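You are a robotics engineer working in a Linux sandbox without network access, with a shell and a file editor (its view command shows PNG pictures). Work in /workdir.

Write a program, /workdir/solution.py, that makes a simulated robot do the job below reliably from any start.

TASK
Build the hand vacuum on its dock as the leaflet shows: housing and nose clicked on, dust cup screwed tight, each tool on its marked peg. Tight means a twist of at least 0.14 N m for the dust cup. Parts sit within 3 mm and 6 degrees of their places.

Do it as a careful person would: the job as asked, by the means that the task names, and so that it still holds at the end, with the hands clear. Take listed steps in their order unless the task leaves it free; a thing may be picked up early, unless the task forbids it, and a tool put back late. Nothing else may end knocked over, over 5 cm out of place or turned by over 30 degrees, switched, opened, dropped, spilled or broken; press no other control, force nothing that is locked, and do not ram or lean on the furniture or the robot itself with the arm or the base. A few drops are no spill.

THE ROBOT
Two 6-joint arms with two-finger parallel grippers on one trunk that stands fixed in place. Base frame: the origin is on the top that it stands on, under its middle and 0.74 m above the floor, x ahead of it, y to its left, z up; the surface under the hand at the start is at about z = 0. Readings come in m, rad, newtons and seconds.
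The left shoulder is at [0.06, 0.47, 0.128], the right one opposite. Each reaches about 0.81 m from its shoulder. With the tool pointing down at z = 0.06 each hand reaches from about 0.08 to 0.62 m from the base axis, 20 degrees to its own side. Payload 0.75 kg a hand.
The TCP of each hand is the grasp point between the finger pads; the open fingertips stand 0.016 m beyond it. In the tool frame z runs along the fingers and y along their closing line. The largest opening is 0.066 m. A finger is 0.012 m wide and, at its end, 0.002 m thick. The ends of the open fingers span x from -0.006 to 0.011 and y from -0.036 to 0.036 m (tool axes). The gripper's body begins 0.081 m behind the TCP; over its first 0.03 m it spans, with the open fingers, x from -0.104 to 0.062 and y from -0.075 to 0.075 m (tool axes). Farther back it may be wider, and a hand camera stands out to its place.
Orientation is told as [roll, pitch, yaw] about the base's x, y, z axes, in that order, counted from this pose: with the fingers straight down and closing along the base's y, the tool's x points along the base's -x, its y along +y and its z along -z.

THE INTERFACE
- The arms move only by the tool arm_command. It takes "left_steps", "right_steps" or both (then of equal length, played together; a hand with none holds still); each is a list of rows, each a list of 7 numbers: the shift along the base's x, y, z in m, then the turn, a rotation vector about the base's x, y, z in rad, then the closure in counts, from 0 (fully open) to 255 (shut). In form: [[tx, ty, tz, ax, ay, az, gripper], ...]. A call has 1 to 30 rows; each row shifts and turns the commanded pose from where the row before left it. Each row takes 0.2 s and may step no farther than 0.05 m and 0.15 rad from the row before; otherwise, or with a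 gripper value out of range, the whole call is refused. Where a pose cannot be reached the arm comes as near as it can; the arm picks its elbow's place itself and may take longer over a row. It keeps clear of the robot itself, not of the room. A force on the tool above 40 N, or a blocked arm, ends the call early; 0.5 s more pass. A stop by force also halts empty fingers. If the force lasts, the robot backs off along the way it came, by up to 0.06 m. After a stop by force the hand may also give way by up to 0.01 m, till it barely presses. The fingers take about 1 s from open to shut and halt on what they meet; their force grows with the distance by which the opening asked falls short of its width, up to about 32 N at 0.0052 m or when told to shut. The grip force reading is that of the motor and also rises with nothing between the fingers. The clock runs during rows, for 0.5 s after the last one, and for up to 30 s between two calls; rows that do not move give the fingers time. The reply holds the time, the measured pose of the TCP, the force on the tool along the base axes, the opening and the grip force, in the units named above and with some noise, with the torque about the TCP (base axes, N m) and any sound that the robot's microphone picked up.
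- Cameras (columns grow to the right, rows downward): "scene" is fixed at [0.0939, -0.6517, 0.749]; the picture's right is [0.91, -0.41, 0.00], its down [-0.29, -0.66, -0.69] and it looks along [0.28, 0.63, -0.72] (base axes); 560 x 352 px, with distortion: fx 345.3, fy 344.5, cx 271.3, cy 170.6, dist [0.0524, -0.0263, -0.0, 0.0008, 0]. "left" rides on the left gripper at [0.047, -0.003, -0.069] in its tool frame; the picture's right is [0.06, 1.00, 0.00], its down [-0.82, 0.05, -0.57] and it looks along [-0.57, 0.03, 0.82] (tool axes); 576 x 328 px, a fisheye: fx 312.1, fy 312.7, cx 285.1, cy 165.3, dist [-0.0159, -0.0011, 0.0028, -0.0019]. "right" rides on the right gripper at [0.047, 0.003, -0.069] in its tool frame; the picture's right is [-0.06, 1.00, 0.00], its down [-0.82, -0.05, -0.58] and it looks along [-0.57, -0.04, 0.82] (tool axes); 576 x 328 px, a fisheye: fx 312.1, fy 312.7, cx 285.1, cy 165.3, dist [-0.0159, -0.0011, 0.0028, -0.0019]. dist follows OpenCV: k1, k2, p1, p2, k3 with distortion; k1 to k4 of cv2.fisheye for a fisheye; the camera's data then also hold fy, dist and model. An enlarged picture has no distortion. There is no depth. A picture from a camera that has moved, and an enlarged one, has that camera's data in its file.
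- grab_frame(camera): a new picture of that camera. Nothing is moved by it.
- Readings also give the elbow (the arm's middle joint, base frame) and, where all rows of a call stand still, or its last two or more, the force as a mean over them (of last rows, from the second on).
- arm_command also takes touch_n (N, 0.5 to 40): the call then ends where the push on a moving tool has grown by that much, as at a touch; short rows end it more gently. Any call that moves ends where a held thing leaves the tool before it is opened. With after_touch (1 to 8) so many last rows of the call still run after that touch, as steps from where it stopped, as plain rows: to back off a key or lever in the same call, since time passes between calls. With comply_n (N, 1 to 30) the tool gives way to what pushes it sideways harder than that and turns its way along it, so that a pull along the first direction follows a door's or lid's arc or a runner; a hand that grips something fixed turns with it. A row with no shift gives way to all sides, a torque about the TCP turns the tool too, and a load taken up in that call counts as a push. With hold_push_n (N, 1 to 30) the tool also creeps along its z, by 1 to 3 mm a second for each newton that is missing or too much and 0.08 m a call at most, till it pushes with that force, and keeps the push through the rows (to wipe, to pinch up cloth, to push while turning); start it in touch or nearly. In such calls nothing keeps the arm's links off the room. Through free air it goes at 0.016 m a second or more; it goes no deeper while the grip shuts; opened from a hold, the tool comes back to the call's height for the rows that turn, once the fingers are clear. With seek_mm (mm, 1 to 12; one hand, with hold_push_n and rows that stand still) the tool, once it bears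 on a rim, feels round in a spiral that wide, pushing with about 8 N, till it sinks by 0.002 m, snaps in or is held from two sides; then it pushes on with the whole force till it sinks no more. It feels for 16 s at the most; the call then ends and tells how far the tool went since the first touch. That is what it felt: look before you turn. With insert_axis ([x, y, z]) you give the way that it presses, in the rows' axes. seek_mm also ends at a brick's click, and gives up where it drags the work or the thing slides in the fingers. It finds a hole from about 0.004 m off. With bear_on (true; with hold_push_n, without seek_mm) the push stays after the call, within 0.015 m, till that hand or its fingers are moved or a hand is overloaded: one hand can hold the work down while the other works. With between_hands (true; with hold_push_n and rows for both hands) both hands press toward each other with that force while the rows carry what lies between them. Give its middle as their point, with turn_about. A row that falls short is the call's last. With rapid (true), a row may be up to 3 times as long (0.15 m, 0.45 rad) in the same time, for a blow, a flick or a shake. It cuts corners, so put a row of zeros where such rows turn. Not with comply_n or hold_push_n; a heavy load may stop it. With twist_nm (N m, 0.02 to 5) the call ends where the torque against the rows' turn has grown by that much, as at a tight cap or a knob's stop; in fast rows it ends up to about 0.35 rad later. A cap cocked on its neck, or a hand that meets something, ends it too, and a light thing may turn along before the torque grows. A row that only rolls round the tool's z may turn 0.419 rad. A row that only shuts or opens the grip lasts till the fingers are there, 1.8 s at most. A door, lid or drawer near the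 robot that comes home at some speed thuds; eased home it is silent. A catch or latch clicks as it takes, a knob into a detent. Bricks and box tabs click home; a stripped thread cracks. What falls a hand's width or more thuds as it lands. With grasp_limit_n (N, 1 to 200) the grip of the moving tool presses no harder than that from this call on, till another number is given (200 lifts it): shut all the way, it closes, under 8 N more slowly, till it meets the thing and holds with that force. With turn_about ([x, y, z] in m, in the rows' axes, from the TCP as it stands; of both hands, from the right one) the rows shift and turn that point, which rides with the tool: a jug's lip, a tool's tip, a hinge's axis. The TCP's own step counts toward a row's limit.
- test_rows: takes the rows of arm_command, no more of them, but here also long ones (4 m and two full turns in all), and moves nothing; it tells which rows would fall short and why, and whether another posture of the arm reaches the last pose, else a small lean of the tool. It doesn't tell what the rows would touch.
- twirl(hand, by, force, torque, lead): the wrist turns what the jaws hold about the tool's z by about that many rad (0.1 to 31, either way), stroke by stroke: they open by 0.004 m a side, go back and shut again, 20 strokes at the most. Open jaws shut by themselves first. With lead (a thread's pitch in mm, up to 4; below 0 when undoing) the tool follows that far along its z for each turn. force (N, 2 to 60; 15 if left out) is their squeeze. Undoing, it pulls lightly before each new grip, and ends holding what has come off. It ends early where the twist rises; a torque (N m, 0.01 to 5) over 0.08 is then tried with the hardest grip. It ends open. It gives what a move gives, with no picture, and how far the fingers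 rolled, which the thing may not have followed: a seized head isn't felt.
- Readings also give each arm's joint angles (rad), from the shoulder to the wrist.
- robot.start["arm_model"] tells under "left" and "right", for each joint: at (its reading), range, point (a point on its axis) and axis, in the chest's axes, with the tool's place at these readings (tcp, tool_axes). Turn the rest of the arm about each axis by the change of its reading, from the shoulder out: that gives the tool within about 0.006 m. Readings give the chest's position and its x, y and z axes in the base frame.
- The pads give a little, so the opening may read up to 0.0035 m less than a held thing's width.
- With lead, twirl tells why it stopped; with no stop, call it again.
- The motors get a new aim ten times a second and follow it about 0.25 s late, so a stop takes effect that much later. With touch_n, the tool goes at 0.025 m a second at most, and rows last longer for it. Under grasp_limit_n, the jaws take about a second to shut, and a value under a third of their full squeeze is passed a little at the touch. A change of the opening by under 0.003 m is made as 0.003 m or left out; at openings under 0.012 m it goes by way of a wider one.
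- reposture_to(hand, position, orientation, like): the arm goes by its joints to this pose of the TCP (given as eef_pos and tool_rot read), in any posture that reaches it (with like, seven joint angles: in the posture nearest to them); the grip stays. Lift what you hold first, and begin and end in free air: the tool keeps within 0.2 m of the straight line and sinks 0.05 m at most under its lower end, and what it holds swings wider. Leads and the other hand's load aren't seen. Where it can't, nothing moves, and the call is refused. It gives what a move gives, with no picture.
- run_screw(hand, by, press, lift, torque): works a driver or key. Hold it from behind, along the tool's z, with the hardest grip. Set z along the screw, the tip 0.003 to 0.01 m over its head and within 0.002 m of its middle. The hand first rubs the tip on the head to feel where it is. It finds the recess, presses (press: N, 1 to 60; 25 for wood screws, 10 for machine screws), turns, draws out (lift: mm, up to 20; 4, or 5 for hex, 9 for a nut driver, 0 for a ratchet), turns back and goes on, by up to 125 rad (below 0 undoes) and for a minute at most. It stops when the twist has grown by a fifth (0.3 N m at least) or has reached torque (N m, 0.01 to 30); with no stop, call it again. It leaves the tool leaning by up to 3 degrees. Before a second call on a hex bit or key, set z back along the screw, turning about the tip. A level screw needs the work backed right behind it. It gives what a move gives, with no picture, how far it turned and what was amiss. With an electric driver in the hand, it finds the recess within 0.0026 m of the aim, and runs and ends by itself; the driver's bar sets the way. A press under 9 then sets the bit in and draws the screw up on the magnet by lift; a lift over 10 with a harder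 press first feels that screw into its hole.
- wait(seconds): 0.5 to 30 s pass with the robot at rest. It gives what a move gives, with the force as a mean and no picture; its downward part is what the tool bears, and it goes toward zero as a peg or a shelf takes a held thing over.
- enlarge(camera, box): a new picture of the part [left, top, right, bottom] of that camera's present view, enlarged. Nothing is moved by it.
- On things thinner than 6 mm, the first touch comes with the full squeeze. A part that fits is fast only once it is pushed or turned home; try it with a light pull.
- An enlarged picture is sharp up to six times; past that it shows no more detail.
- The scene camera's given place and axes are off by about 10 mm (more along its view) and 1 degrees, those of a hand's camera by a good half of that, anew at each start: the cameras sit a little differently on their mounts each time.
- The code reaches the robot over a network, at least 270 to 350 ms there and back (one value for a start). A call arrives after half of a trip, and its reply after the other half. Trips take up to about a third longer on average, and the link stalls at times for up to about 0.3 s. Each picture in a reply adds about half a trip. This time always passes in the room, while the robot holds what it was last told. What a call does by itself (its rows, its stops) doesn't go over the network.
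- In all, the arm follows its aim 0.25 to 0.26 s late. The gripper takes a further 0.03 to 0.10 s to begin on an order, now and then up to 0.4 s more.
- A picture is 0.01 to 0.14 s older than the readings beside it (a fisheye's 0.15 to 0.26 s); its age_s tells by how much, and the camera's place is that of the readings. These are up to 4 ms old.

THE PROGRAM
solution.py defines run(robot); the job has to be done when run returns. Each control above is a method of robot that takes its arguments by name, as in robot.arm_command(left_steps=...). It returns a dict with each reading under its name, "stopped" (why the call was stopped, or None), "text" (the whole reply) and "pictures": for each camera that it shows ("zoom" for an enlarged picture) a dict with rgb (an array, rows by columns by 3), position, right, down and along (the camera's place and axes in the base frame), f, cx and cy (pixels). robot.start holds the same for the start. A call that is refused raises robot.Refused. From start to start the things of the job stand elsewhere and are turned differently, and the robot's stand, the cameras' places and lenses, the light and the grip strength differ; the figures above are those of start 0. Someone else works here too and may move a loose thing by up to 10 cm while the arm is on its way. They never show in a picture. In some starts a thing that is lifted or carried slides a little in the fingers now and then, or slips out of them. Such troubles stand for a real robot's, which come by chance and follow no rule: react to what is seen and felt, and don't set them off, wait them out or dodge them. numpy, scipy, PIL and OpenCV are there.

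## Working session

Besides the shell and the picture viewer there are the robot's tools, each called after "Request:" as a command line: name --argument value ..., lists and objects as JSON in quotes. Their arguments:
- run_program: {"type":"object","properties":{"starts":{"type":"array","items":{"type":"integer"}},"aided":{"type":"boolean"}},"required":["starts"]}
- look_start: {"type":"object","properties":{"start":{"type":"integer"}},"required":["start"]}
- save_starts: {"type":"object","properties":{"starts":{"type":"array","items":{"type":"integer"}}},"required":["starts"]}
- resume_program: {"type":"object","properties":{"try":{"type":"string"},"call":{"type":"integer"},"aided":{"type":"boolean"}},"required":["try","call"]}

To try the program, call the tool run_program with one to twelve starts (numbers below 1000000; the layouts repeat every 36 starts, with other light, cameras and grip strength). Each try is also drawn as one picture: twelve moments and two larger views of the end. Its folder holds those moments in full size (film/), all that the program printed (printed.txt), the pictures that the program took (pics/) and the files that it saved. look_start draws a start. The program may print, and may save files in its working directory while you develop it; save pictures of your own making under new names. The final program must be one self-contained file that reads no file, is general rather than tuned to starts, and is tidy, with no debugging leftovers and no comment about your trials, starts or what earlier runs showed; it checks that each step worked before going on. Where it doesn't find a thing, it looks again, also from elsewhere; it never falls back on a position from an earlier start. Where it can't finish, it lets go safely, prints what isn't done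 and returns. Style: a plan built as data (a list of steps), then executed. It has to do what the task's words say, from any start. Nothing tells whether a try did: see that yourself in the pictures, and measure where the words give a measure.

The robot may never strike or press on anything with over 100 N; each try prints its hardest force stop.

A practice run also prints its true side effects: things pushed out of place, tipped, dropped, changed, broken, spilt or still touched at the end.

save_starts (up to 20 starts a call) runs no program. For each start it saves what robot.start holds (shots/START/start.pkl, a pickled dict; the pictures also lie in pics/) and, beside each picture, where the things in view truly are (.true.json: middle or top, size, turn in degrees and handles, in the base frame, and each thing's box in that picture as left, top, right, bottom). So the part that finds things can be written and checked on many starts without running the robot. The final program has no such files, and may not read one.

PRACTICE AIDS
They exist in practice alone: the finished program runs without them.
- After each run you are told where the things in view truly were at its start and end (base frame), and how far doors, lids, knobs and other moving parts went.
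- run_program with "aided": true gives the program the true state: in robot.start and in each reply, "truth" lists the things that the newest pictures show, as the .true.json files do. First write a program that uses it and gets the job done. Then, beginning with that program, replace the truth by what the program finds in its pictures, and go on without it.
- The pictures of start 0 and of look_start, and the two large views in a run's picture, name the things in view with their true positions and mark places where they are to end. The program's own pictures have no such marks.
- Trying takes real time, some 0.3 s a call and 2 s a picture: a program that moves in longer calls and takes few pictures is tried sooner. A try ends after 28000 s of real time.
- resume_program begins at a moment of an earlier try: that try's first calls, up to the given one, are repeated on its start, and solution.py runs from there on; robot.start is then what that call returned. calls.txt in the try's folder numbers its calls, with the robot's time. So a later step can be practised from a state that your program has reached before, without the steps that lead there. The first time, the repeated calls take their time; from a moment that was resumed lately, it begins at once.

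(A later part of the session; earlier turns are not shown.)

```bash
cd /workdir && ls && wc -l src/*.py dev/*.py
```

```text
dev
pics
runs
shots
solution.py
src
start0
tmp
   187 src/a_geometry.py
   329 src/b_shapes.py
   256 src/c_vision.py
   191 src/d_arm.py
   174 src/e_cell.py
    85 src/f_calibration.py
   217 src/g_finding.py
   179 src/h_grips.py
   175 src/i_eyes.py
   126 src/j_hands.py
   296 src/k_job.py
    10 dev/build.py
    13 dev/calib_fit.py
    34 dev/calib_model.py
    22 dev/colstat.py
  2216 dev/core.py
    14 dev/data.py
    31 dev/dockfit.py
    59 dev/dry.py
     2 dev/exp_a.py
    20 dev/exp_b.py
    38 dev/exp_survey.py
     7 dev/fake.py
    58 dev/fingfit.py
    29 dev/fit_prof.py
    23 dev/fric.py
    20 dev/gt.py
    65 dev/hooks.py
    23 dev/init_poses.py
    11 dev/leaffit.py
    98 dev/lib.py
    15 dev/mont.py
    14 dev/prof0.py
    17 dev/prof1.py
    11 dev/rough.py
    41 dev/sim.py
    13 dev/t_close.py
    27 dev/t_find.py
    22 dev/t_foam.py
     2 dev/t_mem.py
   144 dev/vis.py
  5314 total
```

```bash
cd /workdir && cat src/k_job.py
```

```text
# ---------------------------------------------------------------- the job

@dataclass(eq=False)
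class Step:
    """A method of the job, and what it works on. Lengths are in millimetres."""
    action: str
    part: str = ''
    base: str = ''
    place: tuple = (0, 0, 0)  # of the part's foot, in the frame of the base
    depth: float = 0  # how far over its place the part first meets the assembly
    rest: float = 0  # how far over its place it may come to rest before it is clicked or screwed home
    drop: float = 0  # how far over its place the fingers must let it go

    def __str__(self):
        return ACTIONS[self.action].format(**vars(self))


ACTIONS = {'survey': 'find the dock and the parts', 'put': 'put the {part} on the {base}',
           'click': 'click the {part} home', 'screw': 'screw the {part} tight', 'review': 'look over the work'}
PLAN = [
    Step('survey'),
    Step('put', 'battery handle', 'dock', SOCKET_AT / MM, depth=18),
    Step('put', 'fan motor', 'battery handle', (0, 0, 58), depth=12),
    Step('put', 'motor housing', 'battery handle', (0, 0, 58), depth=38, rest=2),
    Step('click', 'motor housing'),
    Step('put', 'foam filter', 'motor housing', (0, 0, 48), depth=34, drop=12),
    Step('put', 'pleated filter', 'motor housing', (0, 0, 70), depth=12),
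    Step('put', 'mesh shroud', 'motor housing', (0, 0, 59), depth=47),
    Step('put', 'dust cup', 'motor housing', (0, 0, 48), depth=63, rest=8),
    Step('screw', 'dust cup'),
    Step('put', 'nose cone', 'dust cup', (0, 0, 75), depth=12, rest=2),
    Step('click', 'nose cone'),
    Step('put', 'slot nozzle', 'dock', PEGS_AT[0] / MM, depth=18),
    Step('put', 'dusting brush', 'dock', PEGS_AT[1] / MM, depth=18),
    Step('put', 'wide nozzle', 'dock', PEGS_AT[2] / MM, depth=18),
    Step('review'),
]
PUTTING = {step.part: step for step in PLAN if step.action == 'put'}
TOWER = list(PUTTING)[:8]  # the parts of the vacuum itself, from the bottom up
MOST_SETBACKS = 16
HEADROOM = 20  # mm over the assembly at which a part arrives


class Job:
    """Carries out the plan. A step that fails raises Trouble, and is begun again after a look round."""

    def __init__(self, robot):
        self.cell = Cell(robot)
        self.eyes = Eyes(self.cell)
        self.hands = Hands(self.cell, self.eyes)
        self.things, self.done = self.cell.things, []

    @property
    def left(self):
        return [step for step in PLAN if step not in self.done]

    @property
    def built(self):
        return [name for name, step in PUTTING.items() if step in self.done]

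    @property
    def loose(self):
        return [name for name in PUTTING if name not in self.built]

    def carry_out(self):
        shaken = False
        while self.left and self.cell.setbacks < MOST_SETBACKS:
            try:
                if shaken:
                    self.recover()
                step, shaken = self.left[0], False
                log('=====', step); dev.checkpoint(self, step)  #DEV
                getattr(self, step.action)(step)
                self.done.append(step)
                print('Done:', step)
            except Trouble as trouble:
                print('Setback:', trouble)
                log('##### TROUBLE', trouble); dev.trouble()  #DEV
                self.cell.setbacks, shaken = self.cell.setbacks + 1, True

    def recover(self):
        for arm in self.cell.arms:
            self.hands.free(arm)
        if self.done:
            self.check_assembly()
            step = self.left[0]
            if step.action == 'put' and step.part in self.things:
                near = norm(gap(self.things[step.part].pose, self.seat(step))[:2]) < 25 * MM
                self.done += [step] * bool(near and self.stands(step))

    def clear_hands(self):
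        for move, arm in itertools.product((self.hands.free, self.cell.park), self.cell.arms):
            with suppress(Trouble):
                move(arm)

    # ------------------------------------------------------------ the assembly as it is seen

    def seat(self, step):
        base = self.things[step.base].pose
        return pose(carry(base, np.array(step.place) * MM), level(base)[:3, :3])

    def support(self, step):
        """The names of the built things that carry the step's part."""
        return ['dock'] if step.base == 'dock' else TOWER[:TOWER.index(step.part)]

    def measure(self, step, own, side):
        """How far the part is from its seat in two pictures: shift and turn."""
        part, names = self.things[step.part], self.support(step)
        before = self.things[step.base].pose
        members = [(self.things[name].shape, invert(before) @ self.things[name].pose) for name in names]
        base = Thing(step.base, Group(members), before)
        self.eyes.compare(own, side, part, base, self.eyes.others(step.part, *names))
        entry = (np.array(step.place) + 0.5 * step.depth * UP) * MM
        shift = carry(base.pose, entry) - carry(before, entry)
        spin = wrap(yaw(base.pose) - yaw(before)) if step.base == 'dock' else 0
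        for name in {'dock', *self.built} - {step.part}:
            self.things[name].pose = nudged(self.things[name].pose, np.r_[shift, 0, 0, spin], carry(before, entry))
        error = gap(part.pose, self.seat(step))[:3]
        log('   error', (error * 1e3).round(1), 'lean', round(lean(part.pose) / DEG, 1), 'yaw', round(wrap(yaw(part.pose) - yaw(self.seat(step)), np.pi) / DEG, 1))  #DEV
        return error

    def watch(self, arm, step, point, half):
        """Brings the other hand's camera to look at the joint from the side."""
        along, things = unit(arm.pose[:3, 1] * (1, 1, 0)), [self.things[step.part], self.things[step.base]]
        return self.eyes.sight(arm.other, point, half, NEAR, FLAT, things=things,
                               liking=lambda rays: 2 * abs(rays[:, 2] + 0.45) + 0.5 * abs(abs(rays @ along) - 0.7))

    def sits(self, step, own, side, rest=0):
        """Whether two pictures show the part in its place. If so, it is known to stand there."""
        part = self.things[step.part]
        locate(own, part, spread(1.5, 2, 1.5, 1.5), self.eyes.others())
        error, seat = self.measure(step, own, side), self.seat(step)
        twist = 0 if part.shape.round else wrap(yaw(part.pose) - yaw(seat), np.pi)
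        if norm(error[:2]) > 2.5 * MM or not -2.5 < error[2] / MM < rest + 2 or max(lean(part.pose), abs(twist)) > 4.5 * DEG:
            return False
        part.pose = pose(seat[:3, 3] + UP * max(error[2], 0) * (rest > 2), level(part.pose)[:3, :3])
        return True

    def check_assembly(self):
        """Finds the dock again, and strikes out what was done with a part that is not in its place."""
        self.eyes.find_dock(self.built)
        covered = False
        for name in self.built[::-1]:
            if name in TOWER and covered:
                continue
            if self.stands(PUTTING[name]):
                covered = name in TOWER
            else:
                print(f'The {name} is not in its place.')
                log('##### NOT IN PLACE', name)  #DEV
                self.done = [step for step in self.done if step.part != name]

    def stands(self, step):
        """Looks, twice if need be, whether a part is in its place."""
        part = self.things[step.part]
        before, home = part.pose, all(other in self.done for other in PLAN if other.part == step.part)
        for distances in (NEAR[1:], NEAR[2:]):
            part.pose = self.seat(step)
            views = self.eyes.two_sights(carry(part.pose, part.shape.middle / 2), 0.075, distances, FLAT[1:], things=[part])
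            with suppress(Unseen):
                if self.sits(step, *views, 0 if home else step.rest):
                    return True
        part.pose = before
        return False

    # ------------------------------------------------------------ the actions

    def survey(self, step):
        sure = self.eyes.survey()
        for name in PARTS:
            if name not in sure:
                with suppress(Trouble):
                    self.eyes.find(name, self.loose)

    def review(self, step):
        self.check_assembly()
        if self.left != [step]:
            raise Trouble('the work has come apart')

    def put(self, step):
        seat = shifted(self.seat(step), UP * step.drop * MM)
        rise, self.cell.heard = (step.depth - step.drop + HEADROOM) * MM, ''
        for _ in range(4):
            part = self.eyes.find(step.part, self.loose)
            move = plan_move(self.cell, part, seat, rise)
            log('plan', round(move.cost, 2), move.arm.name, 'tilt', round(np.arccos(-move.grip.pose[2, 2]) / DEG), 'direct' if move.place is None else move.place[:3, 3])  #DEV
            self.hands.take(move.arm, part, move.grip)
            if move.place is None:
                return self.put_on(move.arm, step, self.hands.carry_over(move.arm, spun(seat, part.shape), rise))
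            self.hands.set_down(move.arm, [move.place])
        raise Trouble(f'no grip on the {step.part} suits its place')

    def put_on(self, arm, step, place):
        """Lines the held part up by sight, lowers it into its place and lets it go."""
        part = arm.load
        point, half = self.seat(step)[:3, 3] + UP * (0.7 * step.depth + 8) * MM, (45 + 0.6 * step.depth) * MM
        tool, height = place @ arm.grasp, step.depth + 9
        claimed = inverse(arm.side, np.array([tool, backed(tool, RUN_UP), shifted(tool, UP * step.depth * MM / 2)]))
        arm.claimed = claimed[reachable(claimed)]
        arm.slide(shifted(tool, (height - step.drop) * MM * UP), 0.05)
        side = self.watch(arm, step, point, half)
        for attempt in range(6):
            place = self.line_up(arm, step, place, height * MM, side, point, half)
            dither = about(2, 2.4 * attempt) @ (0.6 * MM * np.sqrt(attempt), 0, 0)
            short = self.hands.sink(arm, shifted(place, dither + UP * step.drop * MM), 0 if step.drop else 3 * MM)
            log('  short', round(short * 1e3, 1), self.cell.heard)  #DEV
            if short < (step.rest + 2.5) * MM:
                break
            height = min(short / MM + step.drop + 10, step.depth + 9)
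            arm.slide(shifted(place, UP * height * MM) @ arm.grasp, 0.04)
            side = arm.other.picture(point, half)
        else:
            raise Trouble(f'the {step.part} does not go into its place')
        self.hands.let_go(arm)
        part.pose = shifted(part.pose, -UP * (step.drop * MM + min(short, 0)))
        self.inspect(arm, step, step.rest)

    def line_up(self, arm, step, place, height, side, point, half):
        """Brings the held part right over its seat, at about this height. Returns the place as now seen."""
        for _ in range(4):
            error = self.measure(step, self.eyes.look_in_hand(arm), side)
            arm.grasp = invert(arm.load.pose) @ arm.pose
            place = min(spun(self.seat(step), arm.load.shape), key=lambda T: abs(wrap(yaw(T) - yaw(place))))
            twist = abs(wrap(yaw(arm.load.pose) - yaw(place))) * (not arm.load.shape.round)
            if norm(error[:2]) < 1.2 * MM and max(lean(arm.load.pose), twist) < 2 * DEG:
                break
            arm.settle(shifted(place, height * UP) @ arm.grasp, invert(arm.grasp)[:3, 3], within=(0.8, 3, 1.5), rounds=2)
            side = arm.other.picture(point, half)
        tool = shifted(place, UP * step.drop * MM) @ arm.grasp
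        if self.cell.clearance(arm, arm.line(tool)[-1:], cargo=NOTHING, alone=True) < 0:
            raise Trouble(f'the {step.part} has slid too far in the fingers')
        return place

    def inspect(self, arm, step, rest):
        """Looks with both hands at a part that the one has just let go."""
        part = self.things[step.part]
        point = carry(part.pose, part.shape.middle / 2)
        if not self.sits(step, arm.picture(part.centre, 0.07), arm.other.picture(point, 0.075), rest):
            raise Trouble(f'the {step.part} does not sit in its place')

    def click(self, step):
        """Presses on the part's ledge with the fingertips, ever harder, till it snaps."""
        if 'snap' in self.cell.heard:
            return
        part, kinds = copy(self.things[step.part]), pressing_grips(step.part)
        arm, grip = easiest_grip(self.cell, self.cell.arms, part, kinds, 0.3 * kinds.tilts)
        self.hands.reach_for(arm, part, grip)
        self.hands.shut(arm, part)
        goal = arm.pose
        for push in (8, 13, 18, 22, 26, 30, 33):
            arm.slide(shifted(goal, UP * (arm.pose[2, 3] - goal[2, 3])), hold=2, push=push)
            log('    press', push, 'off', (gap(arm.pose, goal) * np.repeat([1e3, 1 / DEG], 3)).round(1), arm.wrench.round(2), self.cell.heard)  #DEV
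            if 'snap' in self.cell.heard or arm.pose[2, 3] < goal[2, 3] - 10 * MM:
                break
        arm.relax()
        self.hands.let_go(arm)
        if 'snap' not in self.cell.heard:
            raise Trouble(f'the {step.part} does not click')

    def screw(self, step):
        """Turns the part clockwise, stroke by stroke, while the other hand holds its base."""
        part, base = (copy(self.things[name]) for name in (step.part, PUTTING[step.part].base))
        arm, kinds = self.cell.nearer_arm(part.centre), grips(base.name)
        flat = np.where((kinds.tilts > 55 * DEG) & (kinds.tilts < 95 * DEG), 1 - np.sin(kinds.tilts), np.inf)
        holder, hold = easiest_grip(self.cell, [arm.other], base, kinds, flat)
        self.hands.reach_for(holder, base, hold)
        self.hands.shut(holder, base)
        grip, angle = plan_stroke(self.cell, arm, part)
        self.hands.reach_for(arm, part, grip)
        start = level(part.pose)
        for stroke in range(dev.strokes):
            self.hands.shut(arm, part, dev.grip(stroke))
            arc = inverse(arm.side, start @ pose(axes=about(2, np.linspace(0, -angle, 13))) @ grip.pose)
            for piece in np.split(arc[1:], 2):  #DEV
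                arm.follow(piece, 0.1, push=5)
                log('    turn', stroke, 'off', (gap(arm.pose @ invert(grip.pose), start) * np.repeat([1e3, 1 / DEG], 3)).round(1), arm.wrench.round(2), holder.wrench.round(2), self.cell.heard); dev.told(part.name)  #DEV
            arm.relax()
            arm.jaws(grip.opening)
            keep('turn', arm.picture(part.centre, 0.06), [part]); dev.told(part.name)  #DEV
            arm.follow(arc[::-1], 0.2)
        self.hands.let_go(arm)
        self.hands.let_go(holder)


def run(robot):
    job = Job(robot)
    dev.resume(job, globals())  #DEV
    try:
        job.carry_out()
    finally:
        dev.ending()  #DEV
        job.clear_hands()
        for step in job.left:
            print('Not done:', step)
```

```bash
cd /workdir && cat src/a_geometry.py src/d_arm.py
```

```text
"""Builds the hand vacuum on its dock.

The hand cameras calibrate the arms on the dock and find the parts by fitting their
shapes to the edges in the pictures. PLAN lists the leaflet's steps. Each part is
taken (and set down again where no grip suits both ends), lined up over its place
under the eyes of both hands, put on, and looked at before the next step begins.
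Lengths are in metres, except in the tables of shapes, which are in millimetres.
"""
import itertools
from collections import namedtuple
from contextlib import suppress
from copy import copy
from dataclasses import dataclass
from functools import cache, cached_property

import cv2
import numpy as np
from scipy.optimize import least_squares
from scipy.spatial import ConvexHull
from scipy.spatial.distance import cdist
from scipy.spatial.transform import Rotation
from hooks import log, keep, dev  #DEV

cv2.setNumThreads(1)
MM, DEG = 1e-3, np.pi / 180
UP = np.array([0.0, 0.0, 1.0])
ORIGIN, NOTHING = np.zeros(3), np.zeros((0, 3))
RANDOM = np.random.default_rng(0)


class Trouble(Exception):
    """A move or a look did not go as it should."""


class Stopped(Trouble):
    """The robot ended a move early."""


class Unseen(Trouble):
    """A picture does not show a thing where it was thought to be."""


class NoWay(Trouble):
    """No free way leads to a posture. Nothing has moved."""


# ---------------------------------------------------------------- geometry

def norm(v):
    return np.sqrt(np.square(v).sum(-1))


def unit(v):
    return np.asarray(v) / (norm(v)[..., None] + 1e-12)


def wrap(angle, period=2 * np.pi):
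    return (angle + period / 2) % period - period / 2


def grid(*axes):
    return np.array(list(itertools.product(*axes)), float)


def turn(vector):
    return Rotation.from_rotvec(vector).as_matrix()


def turn_of(axes):
    return Rotation.from_matrix(axes).as_rotvec()


def about(axis, angle):
    """Rotations about the coordinate axis 0, 1 or 2."""
    i, j = (axis + 1) % 3, (axis + 2) % 3
    R = np.zeros(np.shape(angle) + (3, 3))
    R[..., axis, axis] = 1
    R[..., i, i] = R[..., j, j] = np.cos(angle)
    R[..., j, i] = np.sin(angle)
    R[..., i, j] = -R[..., j, i]
    return R


def pose(position=(0, 0, 0), axes=np.eye(3)):
    T = np.zeros(np.broadcast_shapes(np.shape(position)[:-1], axes.shape[:-2]) + (4, 4))
    T[..., :3, :3], T[..., :3, 3], T[..., 3, 3] = axes, position, 1
    return T


def invert(T):
    return np.linalg.inv(T)


def carry(T, points):
    """Points of the frame T, told in the frame above it."""
    origin = T[..., :3, 3] if np.ndim(points) == 1 else T[..., None, :3, 3]
    return points @ np.swapaxes(T[..., :3, :3], -1, -2) + origin


def local(T, points):
    return (points - T[:3, 3]) @ T[:3, :3]


def shifted(T, shift):
    return pose(T[..., :3, 3] + shift, T[..., :3, :3])


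def nudged(T, step, pivot):
    """T turned by step[3:] about the pivot and shifted by step[:3]."""
    R = turn(step[3:])
    return pose(pivot + step[:3] + R @ (T[:3, 3] - pivot), R @ T[:3, :3])


def gap(goal, now, point=ORIGIN):
    """Shift of the point and turn that lead from one pose to the other."""
    return np.r_[carry(goal, point) - carry(now, point), turn_of(goal[:3, :3] @ now[:3, :3].T)]


def pointing(heading, tilt):
    """Axes of a tool that points along the heading, tilted up from straight down."""
    return about(2, heading) @ about(1, np.pi - tilt)


def lean(T):
    return np.arccos(np.clip(T[..., 2, 2], -1, 1))


def yaw(T):
    return np.arctan2(T[..., 1, 0], T[..., 0, 0])


def level(T):
    return pose(T[:3, 3], about(2, yaw(T)))


# ---------------------------------------------------------------- kinematics

LOWEST = np.array([-3.0, -1.7, 0.15, -2.95, 0.25, -2.95])
HIGHEST = np.array([3.0, 1.17, 3.0, 2.95, 2.1, 2.95])
UPPER_ARM, FOREARM, HAND = np.array([0.06, 0.0, 0.3]), 0.3, 0.2


def shoulder(side):
    return np.array([0.06, 0.47 * side, 0.128])


def links(side, q):
    """Tool pose, elbow, wrist and joint axes. Side is 1 for the left arm, -1 for the right."""
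    waist = about(2, -side * q[..., 0])
    elbow = shoulder(side) + waist @ about(1, q[..., 1]) @ UPPER_ARM
    forearm = waist @ about(1, q[..., 1] + q[..., 2]) @ about(2, -side * q[..., 3])
    wrist = elbow + FOREARM * forearm[..., 2]
    tool = forearm @ about(1, q[..., 4]) @ about(2, -side * q[..., 5])
    axes = np.stack([-side * waist[..., 2], waist[..., 1], waist[..., 1],
                     -side * forearm[..., 2], forearm[..., 1], -side * tool[..., 2]], -2)
    return pose(wrist + HAND * tool[..., 2], tool), elbow, wrist, axes


def forward(side, q):
    return links(side, q)[0]


def jacobian(side, q, point=ORIGIN):
    tool, elbow, wrist, axes = links(side, q)
    pivots = np.array([shoulder(side)] * 2 + [elbow] * 2 + [wrist] * 2)
    return np.c_[np.cross(axes, carry(tool, point) - pivots), axes].T


def inverse(side, T):
    """Joint angles for tool poses, NaN where a pose is out of reach."""
    d = T[..., :3, 3] - HAND * T[..., :3, 2] - shoulder(side)
    upper, crank = norm(UPPER_ARM), np.arctan2(UPPER_ARM[0], UPPER_ARM[2])
    cosine = (norm(d) ** 2 - upper ** 2 - FOREARM ** 2) / (2 * upper * FOREARM)
    bend = np.arccos(np.clip(cosine, -1, 1))
    waist = np.arctan2(d[..., 1], d[..., 0])
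    lift = (np.arctan2(norm(d[..., :2]), d[..., 2]) - crank
            - np.arctan2(FOREARM * np.sin(bend), upper + FOREARM * cosine))
    M = about(1, -(lift + bend + crank)) @ about(2, -waist) @ T[..., :3, :3]
    q = np.stack([-side * waist, lift, bend + crank,
                  -side * np.arctan2(M[..., 1, 2], M[..., 0, 2]), lean(M),
                  -side * np.arctan2(M[..., 2, 1], -M[..., 2, 0])], -1)
    reached = (abs(cosine) < 0.975) & (q > LOWEST).all(-1) & (q < HIGHEST).all(-1)
    return np.where(reached[..., None], q, np.nan)


def reachable(q):
    return np.isfinite(q[..., 0])


# ---------------------------------------------------------------- an arm

STIFFNESS = np.array([100.0, 228, 187, 102, 131, 33])  # N m per rad
FRICTION = np.array([4.3, 10, 8, 1.2, 1.3, 5]) * 1e-3  # rad that a joint trails its aim
STICKING = np.array([6, 8, 8, 0, 0, 12]) * 1e-3  # rad below which a step is lost, or jumps
SAG = np.array([0, 0.04, 0.025, 0.058, 0.035, 0])  # rad that the arm's weight takes per m of lever
LEVERS = np.array([0.55, 0.55, 0.45, 0.25, 0.25, 0.12])  # m that the hand sweeps per rad
TOOL_DOWN = np.diag([-1.0, 1, -1])
FRAME = np.array([576, 328])


class Arm:
    def __init__(self, cell, name):
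        self.cell, self.name, self.side = cell, name, 1 if name == 'left' else -1
        picture = cell.robot.start['pictures'][name]
        self.lens = {key: picture[key] for key in ('f', 'cx', 'cy')}
        axes = turn(turn_of(np.c_[picture['right'], picture['down'], picture['along']]))
        self.offsets = np.zeros(6)
        self.mount = self.given_mount = invert(self.pose) @ pose(picture['position'], axes)
        self.aim, self.aim_known = self.readings, False
        self.way, self.trim = np.zeros(6), np.zeros(6)
        self.closure, self.grip, self.load, self.grasp = 0, None, None, None
        self.claimed = np.zeros((0, 6))  # postures that the other arm must leave room for

    @property
    def readings(self):
        return np.delete(self.cell.state[self.name + '_joint angles'], 2)

    @property
    def joints(self):
        return self.readings + self.offsets

    @property
    def pose(self):
        return forward(self.side, self.joints)

    @property
    def opening(self):
        return self.cell.state[self.name + '_grip_width']

    @property
    def wrench(self):
        state = self.cell.state
        return np.r_[state.get(self.name + '_mean force', state[self.name + '_contact_force']),
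                     state[self.name + '_moment']]

    @property
    def other(self):
        return next(arm for arm in self.cell.arms if arm is not self)

    @property
    def grips(self):
        return self.closure == 255

    @property
    def cargo(self):
        """Corners of what the hand holds, in the tool frame."""
        return carry(invert(self.grasp), self.load.shape.corners) if self.load else NOTHING

    def outline(self):
        shape = Group([(fingers(self.opening), pose()), (PALM, pose())])
        return Thing(self.name, shape, self.pose)

    def balls(self, q, opening, cargo=NOTHING):
        """Centres and radii of balls that cover the fingers, the cargo and the arm."""
        tool, elbow, wrist, _ = links(self.side, q)
        rest = np.vstack([cargo, PALM_BALLS[:, :3]])
        hand = np.concatenate([carry(tool, finger_points(opening)), carry(tool, rest)], -2)
        part = np.linspace(0.2, 1, 5)[:, None]
        limbs = [a[..., None, :] + part * (b - a)[..., None, :]
                 for a, b in ((wrist, elbow), (elbow, shoulder(self.side)))]
        radii = np.r_[np.zeros(hand.shape[-2] - len(PALM_BALLS)), PALM_BALLS[:, 3], [0.042] * 10]
        return np.concatenate([hand] + limbs, -2), radii

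    def aim_for(self, q, push=0):
        """What to ask of the motors, so that the arm comes to these angles and pushes down so hard."""
        give = -jacobian(self.side, q)[2] * (push / STIFFNESS - SAG)
        return q - self.offsets + give + self.way * FRICTION + self.trim

    def send(self, aims, hold=2, **options):
        """Leads the motors through these joint angles."""
        rows = []
        for aim in aims:
            step = gap(forward(self.side, aim), forward(self.side, self.aim))
            count = int(max(norm(step[:3]) / 0.049, norm(step[3:]) / 0.149)) + 1
            rows += [[*(step / count).tolist(), self.closure]] * count
            self.aim = aim
        rows += [[0, 0, 0, 0, 0, 0, self.closure]] * hold
        for first in range(0, len(rows), 30):
            steps = {self.name + '_steps': rows[first:first + 30]}
            stopped = self.cell.call('arm_command', **steps, **options)['stopped']
            if stopped:
                self.aim, self.aim_known, self.way = self.readings, False, np.zeros(6)
                raise Stopped(f'the {self.name} arm was stopped: {stopped}')

    def follow(self, route, speed=0.2, hold=2, push=0, **options):
        """Moves smoothly through joint angles, at up to this many metres a second."""
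        route = np.vstack([self.joints, route])
        route = np.vstack([route[:1]] + [np.linspace(a, b, int(abs(b - a).max() / 0.05) + 2)[1:]
                                         for a, b in zip(route, route[1:])])
        tool = forward(self.side, route)
        turns = turn_of(tool[1:, :3, :3] @ tool[:-1, :3, :3].transpose(0, 2, 1))
        lengths = np.r_[0, np.cumsum(1e-9 + np.max([
            norm(np.diff(tool[:, :3, 3], axis=0)), 0.32 * norm(turns),
            0.25 * abs(np.diff(route, axis=0)).max(1)], 0))]
        count = int(lengths[-1] / (0.2 * speed) + 2)
        pace = np.minimum(np.minimum(np.arange(count) + 1, np.arange(count, 0, -1)), 2)
        if lengths[-1] > 0.06:
            self.trim = np.zeros(6)
        aims, last, self.way = [], route[0], np.zeros(6)
        for mark in np.cumsum(pace) / pace.sum() * lengths[-1]:
            q = np.array([np.interp(mark, lengths, column) for column in route.T])
            moves = abs(q - last) > 0.7e-3
            self.way, last = np.where(moves, np.sign(q - last), self.way), np.where(moves, q, last)
            aims.append(self.aim_for(q, push))
        self.send(aims, hold, **options)
        if len(aims) > 5: log('      follow', self.name, len(aims), ((self.joints - route[-1]) * 1e3).round(0))  #DEV

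    def line(self, goal):
        """Joint angles along the straight way to a pose."""
        start = self.pose
        step = gap(goal, start)
        count = int(max(norm(step[:3]) / 0.01, norm(step[3:]) / 0.06)) + 1
        return inverse(self.side, np.array([nudged(start, step * k / count, start[:3, 3])
                                            for k in range(1, count + 1)]))

    def slide(self, goal, speed=0.08, hold=2, **options):
        route = self.line(goal)
        if not reachable(route).all():
            raise NoWay(f'the {self.name} arm does not reach')
        self.follow(route, speed, hold, **options)

    def ease(self, goal, point=ORIGIN, hold=1):
        """Brings a point of the tool to a near goal. The wrist makes up for joints that would stick."""
        q, exact, weights = self.joints, inverse(self.side, goal), 1 / spread(0.3, 2, 0.7, 2)
        if not reachable(exact):
            raise NoWay(f'the {self.name} arm does not reach')
        free = abs(exact - q) >= STICKING
        for _ in range(3):
            slopes = jacobian(self.side, q, point) * weights[:, None]
            error = gap(goal, forward(self.side, q), point) * weights
            q[free] += np.linalg.lstsq(slopes[:, free], error, rcond=None)[0]
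        self.follow([q], 0.04, hold)
        return q

    def settle(self, goal, point=ORIGIN, within=(0.5, 2.5, 1.2), rounds=3):
        """Eases to a goal in free air till the point is within (mm across, mm up, degrees) of it."""
        for attempt in range(rounds + 1):
            error = gap(goal, self.pose, point)
            log('     settle', (error * np.repeat([1e3, 1 / DEG], 3)).round(1))  #DEV
            if attempt == rounds or (abs(error) < spread(*within, 3)).all():
                break
            missed = self.ease(goal, point, hold=2) - self.joints
            self.trim[3:5] += np.clip(missed[3:5], -4e-3, 4e-3)
        if norm(error[:2]) > 4 * MM or abs(error[2]) > 6 * MM:
            raise Trouble(f'something holds the {self.name} arm back')

    def relax(self):
        """Stops pushing."""
        self.follow([self.joints], hold=1)

    def reset_aim(self):
        """Tells the robot the whole commanded pose, which rows only shift. Needs free air."""
        aim = self.aim_for(self.joints)
        T = forward(self.side, aim)
        angles = Rotation.from_matrix(T[:3, :3] @ TOOL_DOWN).as_euler('xyz')
        try:
            self.cell.call('reposture_to', hand=self.name, position=T[:3, 3].tolist(),
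                           orientation=angles.tolist(), like=np.insert(aim, 2, 0).tolist())
            self.aim, self.aim_known = aim, True
        except NoWay:
            self.aim, self.aim_known = aim, False

    def jaws(self, opening, force=200):
        self.closure = int(np.clip((WIDEST - opening) / WIDEST * 255, 0, 255))
        self.send([], hold=1, grasp_limit_n=force)

    def picture(self, point=None, half=None):
        """An enlarged picture that spans so far round a point, or the middle of the view."""
        middle, size = np.array([self.lens['cx'], FRAME[1] / 2]), FRAME[1] / 2
        if half:
            v = local(self.pose @ self.mount, point)
            angle = np.arctan2(norm(v[:2]), v[2])
            size = np.clip(self.lens['f'] * np.arctan2(half, norm(v)), 30, 190)
            middle = (self.lens['cx'], self.lens['cy']) + self.lens['f'] * angle * unit(v[:2])
        halves = np.minimum(size, FRAME / 2)
        middle = np.clip(middle, halves, FRAME - halves)
        box = np.r_[middle - halves, middle + halves].tolist()
        return View(self.cell.call('enlarge', camera=self.name, box=box)['pictures']['zoom'], self)
```

```bash
cd /workdir && cat src/e_cell.py src/j_hands.py
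```

```text
# ---------------------------------------------------------------- the room and ways through it

ARM_FOOT = Turned([(0, 0), (120, 0), (120, 35), (92, 80), (80, 170), (0, 170)])
UNKNOWN = [Hull(grid((50, 800), (-350, 350), (0, 120))), Hull(grid((180, 800), (-650, 650), (0, 120))),
           Hull(grid((490, 800), (-330, 330), (0, 120)).tolist()
                + grid((570, 800), (-330, 330), (290,)).tolist())]
FAR, CRUISING = 0.03, 0.095  # room that is plenty; height that clears whatever stands on the board


class Cell:
    """Both arms and all that is known to stand round them."""

    def __init__(self, robot):
        self.robot, self.state, self.heard = robot, robot.start, ''
        self.arms = [Arm(self, name) for name in ('left', 'right')]
        self.things = {k: Thing('unknown', shape, pose()) for k, shape in enumerate(UNKNOWN)}
        self.feet = [Thing('foot', ARM_FOOT, pose((x, y, 0)))
                     for x, y in ((0.06, 0.47), (0.06, -0.47), (-0.05, 0))]
        self.setbacks = 0

    def call(self, control, **arguments):
        try:
            reply = getattr(self.robot, control)(**arguments)
        except self.robot.Refused as refusal:
            dev.n += 1; log('  !! refused', control, refusal)  #DEV
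            raise NoWay(f'{control} was refused: {refusal}') from refusal
        self.state = reply if 'left_joint angles' in reply else self.state
        self.heard += str(reply.get('heard', ''))
        dev.call(self, control, arguments, reply)  #DEV
        for arm in self.arms:
            if arm.load:
                arm.load.pose = arm.pose @ invert(arm.grasp)
        return reply

    def whim(self, shape):
        """Random costs, so that a try after a setback goes another way."""
        return 0.25 * min(self.setbacks, 4) * RANDOM.random(shape)

    @property
    def floors(self):
        """What a loose part may rest on. Only one that has fallen can lie on the dock."""
        return [self.things[name] for name in ('board', 'dock')[:1 + bool(self.setbacks)]]

    def nearer_arm(self, point):
        return min(self.arms, key=lambda arm: norm(point - shoulder(arm.side)))

    def obstacles(self, but=()):
        carried = [arm.load for arm in self.arms]
        return [thing for thing in (*self.things.values(), *self.feet)
                if thing.name not in but and thing not in carried]

    def rooms(self, arm, q, opening=None, cargo=None, but=(), alone=False):
        """Distances of the arm and its cargo from the table, itself, the other arm and each thing."""
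        opening = arm.opening if opening is None else opening
        centres, radii = arm.balls(q, opening, arm.cargo if cargo is None else cargo)
        palm, limbs = centres[:, -10 - len(PALM_BALLS):-13, None], centres[:, None, -10:]
        rooms = [(centres[:, :-3, 2] - radii[:-3]).min(1),
                 (norm(palm - limbs).min(2) - PALM_BALLS[:-3, 3]).min(1) - 0.04]
        if not alone:
            postures = np.vstack([arm.other.joints, arm.other.claimed])
            others, sizes = arm.other.balls(postures, arm.other.opening, arm.other.cargo)
            others, sizes = np.vstack(others), np.tile(sizes, len(postures))
            near = norm(centres - others.mean(0)) < norm(others - others.mean(0)).max() + 0.12
            room = np.ones(near.shape)
            room[near] = (cdist(centres[near], others) - np.maximum(sizes, 0.008)).min(1, initial=1)
            rooms.append((room - radii).min(1) - 0.005)
        centres, radii = centres[:, :-3], radii[:-3]
        low, high = centres.min(1), centres.max(1)
        for thing in self.obstacles(but):
            corners = carry(thing.pose, thing.shape.corners)
            near = ((low < corners.max(0) + 0.07) & (high > corners.min(0) - 0.07)).all(1)
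            rooms.append(np.full(len(q), FAR))
            if near.any():
                rooms[-1][near] = (thing.shape.distance(local(thing.pose, centres[near])) - radii).min(1)
        return np.transpose(rooms)

    def clearance(self, arm, q, *details, **more):
        return np.minimum(self.rooms(arm, q, *details, **more).min(1), FAR)

    @staticmethod
    def ways(arm, goal):
        """Postures, and ways through them from the arm's own (0) to the goal (1), the shortest first."""
        nodes, exits, middles = [arm.joints, goal], [[0], [1]], [[]]
        for end, own in zip(nodes[:2], exits):
            T = forward(arm.side, end)
            inward = unit((shoulder(arm.side) - T[:3, 3]) * (1, 1, 0))
            for up, back, home in grid((0, 0.05, 0.11, 0.18), (0, 0.07), (0, 0.09))[1:]:
                q = inverse(arm.side, shifted(T, up * UP - back * T[:3, 2] + home * inward))
                if reachable(q):
                    own.append(len(nodes))
                    nodes.append(q)
        for waist, lift in grid(np.linspace(arm.joints[0], goal[0], 3), (-0.9, -0.4)):
            middles.append([len(nodes)])
            nodes.append(np.r_[waist, lift, 1.1 - lift, (arm.joints[3:] + goal[3:]) / 2])
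        lengths = cdist(nodes * LEVERS, nodes * LEVERS)
        ways = [list(dict.fromkeys([0, a, *middle, b, 1]))
                for a, middle, b in itertools.product(exits[0], middles, exits[1])]
        ways.sort(key=lambda way: lengths[way[:-1], way[1:]].sum() + 0.02 * len(way))
        return np.array(nodes), lengths, ways

    def route(self, arm, goal, margin, height):
        """A short way of straight legs in joint space that keeps this margin and height, or None.

        Near its two ends it need only win room from what they are close to.
        """
        nodes, lengths, ways = self.ways(arm, goal)
        tips, at_ends = forward(arm.side, nodes[:2])[:, :3, 3], self.rooms(arm, nodes[:2])
        if at_ends[1].min() < 0:
            return None
        margins, slopes = np.full((2, at_ends.shape[1]), [[margin], [8 * margin]])
        margins[0], slopes[0] = height, 8 * height
        clear = {}

        def is_clear(leg):
            if leg not in clear:
                q = np.linspace(*nodes[list(leg)], int(lengths[leg] / 0.014) + 2)
                away = np.maximum(cdist(forward(arm.side, q)[:, :3, 3], tips) - 0.01, 0)
                wanted = (at_ends - 1.5 * MM + slopes * away[..., None]).min(1)
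                clear[leg] = (self.rooms(arm, q) >= np.minimum(margins, wanted)).all()
            return clear[leg]

        for way in ways:
            legs = sorted(zip(way, way[1:]), key=lambda leg: (leg not in clear, lengths[leg]))
            if all(map(is_clear, legs)):
                return nodes[way[1:]]
            if len(clear) > 150:
                break
        return None

    def drive(self, arm, goal):
        """Goes to a posture by a free way, and checks that the arm has got there."""
        for _ in range(3):
            ways = (self.route(arm, goal, *room) for room in ((0.018, CRUISING), (0.012, 0.03), (0.006, 0.01)))
            way = next((way for way in ways if way is not None), None)
            if way is None:
                log('  no way', arm.name, arm.joints, goal, (self.rooms(arm, np.array([arm.joints, goal])) * 1e3).round(0))  #DEV
                raise NoWay(f'no free way for the {arm.name} arm')
            arm.follow(way, 0.16 if arm.load else 0.22, hold=1)
            arrived = abs((arm.joints - goal) * LEVERS).max() < 7 * MM
            if not arrived or not arm.aim_known and self.clearance(arm, arm.joints[None]) > 0.02:
                log('  !! reset', arm.name, arrived, goal, arm.joints - goal)  #DEV
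                arm.reset_aim()
            if arrived:
                return
        raise Trouble(f'the {arm.name} arm does not get where it is sent')

    def travel(self, arm, goal):
        """Drives to a posture, with the other arm out of the way unless that holds something."""
        if not arm.other.grips:
            self.park(arm.other)
        self.drive(arm, goal)

    def park(self, arm):
        goal = inverse(arm.side, pose((0.27, 0.42 * arm.side, 0.3), pointing(-0.3 * arm.side, 0.2)))
        if abs(arm.joints - goal).max() > 0.1:
            self.drive(arm, goal)

    def viewpoints(self, arm, point, distances, elevations, rolls=(0,)):
        """Free postures whose camera looks at the point, as joints and (heading, elevation, distance)."""
        ahead = np.arctan2(*(point - shoulder(arm.side))[1::-1])
        choices = grid(ahead + np.arange(-5, 6) * 0.3, elevations, distances, rolls)
        heading, elevation, distance, roll = choices.T
        sight = pointing(heading, np.pi / 2 - elevation)
        axes = sight @ about(2, roll) @ about(1, 25 * DEG)
        eyes = point - distance[:, None] * sight[..., 2]
        q = inverse(arm.side, pose(eyes - axes @ arm.mount[:3, 3], axes))
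        free = reachable(q)
        if free.any():
            free[free] = self.clearance(arm, q[free], alone=not arm.other.grips) > 0.022
        if not free.any():
            raise NoWay(f'the {arm.name} camera gets no view')
        return q[free], choices[free]


# ---------------------------------------------------------------- taking and leaving

STRIDE = 10 * MM  # shorter steps get lost in the joints' friction
BEARING = 5  # N by which the load on the tool grows where a part is set on something
SOFT = {'foam filter': 2}  # N of grip for what gives between the fingers


class Hands:
    """Takes parts, carries them and lets them go."""

    def __init__(self, cell, eyes):
        self.cell, self.eyes = cell, eyes

    def reach_for(self, arm, thing, grip):
        """Brings the open fingers round a thing, after a last look at it from close by."""
        self.cell.travel(arm, inverse(arm.side, backed(thing.pose @ grip.pose, RUN_UP)))
        arm.jaws(grip.opening)
        before = thing.pose  #DEV
        view, others = arm.picture(thing.centre, 0.06), self.eyes.others()
        score = locate(view, thing, spread(1.5, 1, 1.5, 1.5), others, scales=(1, 1, 2))
        log('reach', thing.name, arm.name, 'score', round(score, 2), 'share', round(certainty(view, thing), 2), (gap(thing.pose, before, thing.shape.middle) * np.repeat([1e3, 1 / DEG], 3)).round(1))  #DEV
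        keep('take ' + thing.name, view, [thing], others)  #DEV
        if score < MET:
            raise Trouble(f'the {thing.name} is no longer where it was')
        arm.grip = grip
        arm.slide(backed(thing.pose @ grip.pose, 25 * MM), 0.1, hold=0)
        arm.slide(thing.pose @ grip.pose, 0.05, touch_n=15)
        arm.settle(thing.pose @ grip.pose, within=(1.2, 1.5, 2), rounds=2)

    @staticmethod
    def shut(arm, thing, force=None):
        arm.jaws(0, force or SOFT.get(thing.name, 200))
        log('  shut', arm.opening, 'for', arm.grip.width, arm.cell.state[arm.name + '_grasp_force'])  #DEV
        if abs(arm.opening - arm.grip.width) > 7 * MM:
            raise Trouble(f'the fingers missed the {thing.name}')

    def take(self, arm, thing, grip):
        self.reach_for(arm, thing, grip)
        self.shut(arm, thing)
        arm.load, arm.grasp = thing, grip.pose
        self.lift(arm)
        if thing.name in SOFT:
            thing.shape = Squashed(thing.shape, grip.pose[:3, 1], np.clip((arm.opening + MM) / grip.width, 0.7, 1))
        self.eyes.look_in_hand(arm)

    def lift(self, arm, least=LIFT):
        """Raises what the hand holds straight up till it is clear of all round it."""
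        goals = shifted(arm.pose, np.outer(np.arange(least, 0.13, 0.01), UP))
        q = inverse(arm.side, goals)
        if reachable(q).any():
            room = self.cell.clearance(arm, q[reachable(q)], alone=True)
            arm.slide(goals[reachable(q)][np.argmax(np.minimum(room, 10 * MM))], 0.06)

    def let_go(self, arm):
        """Opens the fingers and draws them back, or up if there is more room."""
        if arm.load:
            arm.load.shape = PARTS[arm.load.name]
        arm.load, arm.claimed = None, arm.claimed[:0]
        arm.jaws(max(arm.grip.opening, arm.opening + 8 * MM))
        arm.grip = None
        goals = [backed(arm.pose, RUN_UP), backed(arm.pose, 0.6 * RUN_UP), shifted(arm.pose, RUN_UP * UP)]
        routes = [route for route in map(arm.line, goals) if reachable(route).all()]
        if routes:
            arm.follow(max(routes, key=lambda route: min(self.cell.clearance(arm, route[-1:])[0], 2 * MM)), 0.08, hold=1)

    def carry_over(self, arm, places, rise, bothers=0):
        """Brings the held part to some height over that one of the places which suits the arm best."""
        tools = places @ arm.grasp
        costs = hardship(self.cell, arm, arm.load, tools, np.full(len(tools), arm.grip.opening), rise) + bothers
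        costs += 0.1 * np.nan_to_num(norm((inverse(arm.side, tools) - arm.joints) * LEVERS))
        log('  over', costs.min().round(2))  #DEV
        for k in np.argsort(costs)[:min(4, np.isfinite(costs).sum())]:
            with suppress(NoWay):
                self.cell.travel(arm, inverse(arm.side, shifted(tools[k], rise * UP)))
                return places[k]
        raise NoWay(f'the {arm.load.name} cannot be set down with this grip')

    @staticmethod
    def sink(arm, place, beyond):
        """Lowers the held part in strides till it bears. Returns how far over the place it then is."""
        goal, foot, free = place @ arm.grasp, invert(arm.grasp)[:3, 3], arm.wrench[2]
        height = gap(arm.load.pose, place)[2]
        for stop in np.linspace(height, -beyond, int((height + beyond) / STRIDE + 0.7) + 1)[1:]:
            arm.ease(shifted(goal, stop * UP), foot, hold=2)
            log('    sink', round(stop * 1e3, 1), 'off', (gap(arm.load.pose, place) * np.repeat([1e3, 1 / DEG], 3)).round(1), arm.wrench.round(2))  #DEV
            if arm.wrench[2] - free > BEARING and gap(arm.load.pose, place)[2] > stop + 1.5 * MM:
                break
        height = gap(arm.load.pose, place)[2]
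        arm.relax()
        return height

    def set_down(self, arm, places, bothers=0):
        """Stands or lays the held part on one of the places, turned about its axis as suits the arm."""
        turned = np.concatenate([spun(place, arm.load.shape) for place in places])
        place = self.carry_over(arm, turned, LIFT, np.repeat(bothers, len(turned) // len(places)) if np.ndim(bothers) else 0)
        arm.slide(shifted(place, 15 * MM * UP) @ arm.grasp, 0.06)
        with suppress(Unseen):
            self.eyes.look_in_hand(arm)
        self.sink(arm, place, 6 * MM)
        self.let_go(arm)

    def put_aside(self, arm):
        """Sets the held part down at a free spot, as it is held if it can neither stand nor lie."""
        part = arm.load
        bothers, places = zip(*((bother, down.pose) for bother, down in resting_places(self.cell, part)))
        try:
            self.set_down(arm, places, bothers)
        except NoWay:
            spots = free_spots(self.cell, part)
            axes = about(2, np.arange(12) * np.pi / 6) @ part.pose[:3, :3]
            self.set_down(arm, [resting(part.name, own, spot, self.cell.floors).pose for spot in spots for own in axes])

    def free(self, arm):
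        """Leaves the hand empty and away from what it has touched."""
        if arm.load:
            self.cell.call('wait', seconds=1.5)
            if arm.opening > 0.4 * arm.grip.width:
                self.lift(arm, least=10 * MM)
                with suppress(Unseen):
                    self.eyes.look_in_hand(arm)
                return self.put_aside(arm)
            arm.load.pose = resting(arm.load.name, arm.load.pose[:3, :3], arm.load.centre, self.cell.floors).pose
        if arm.grip:
            self.let_go(arm)
```

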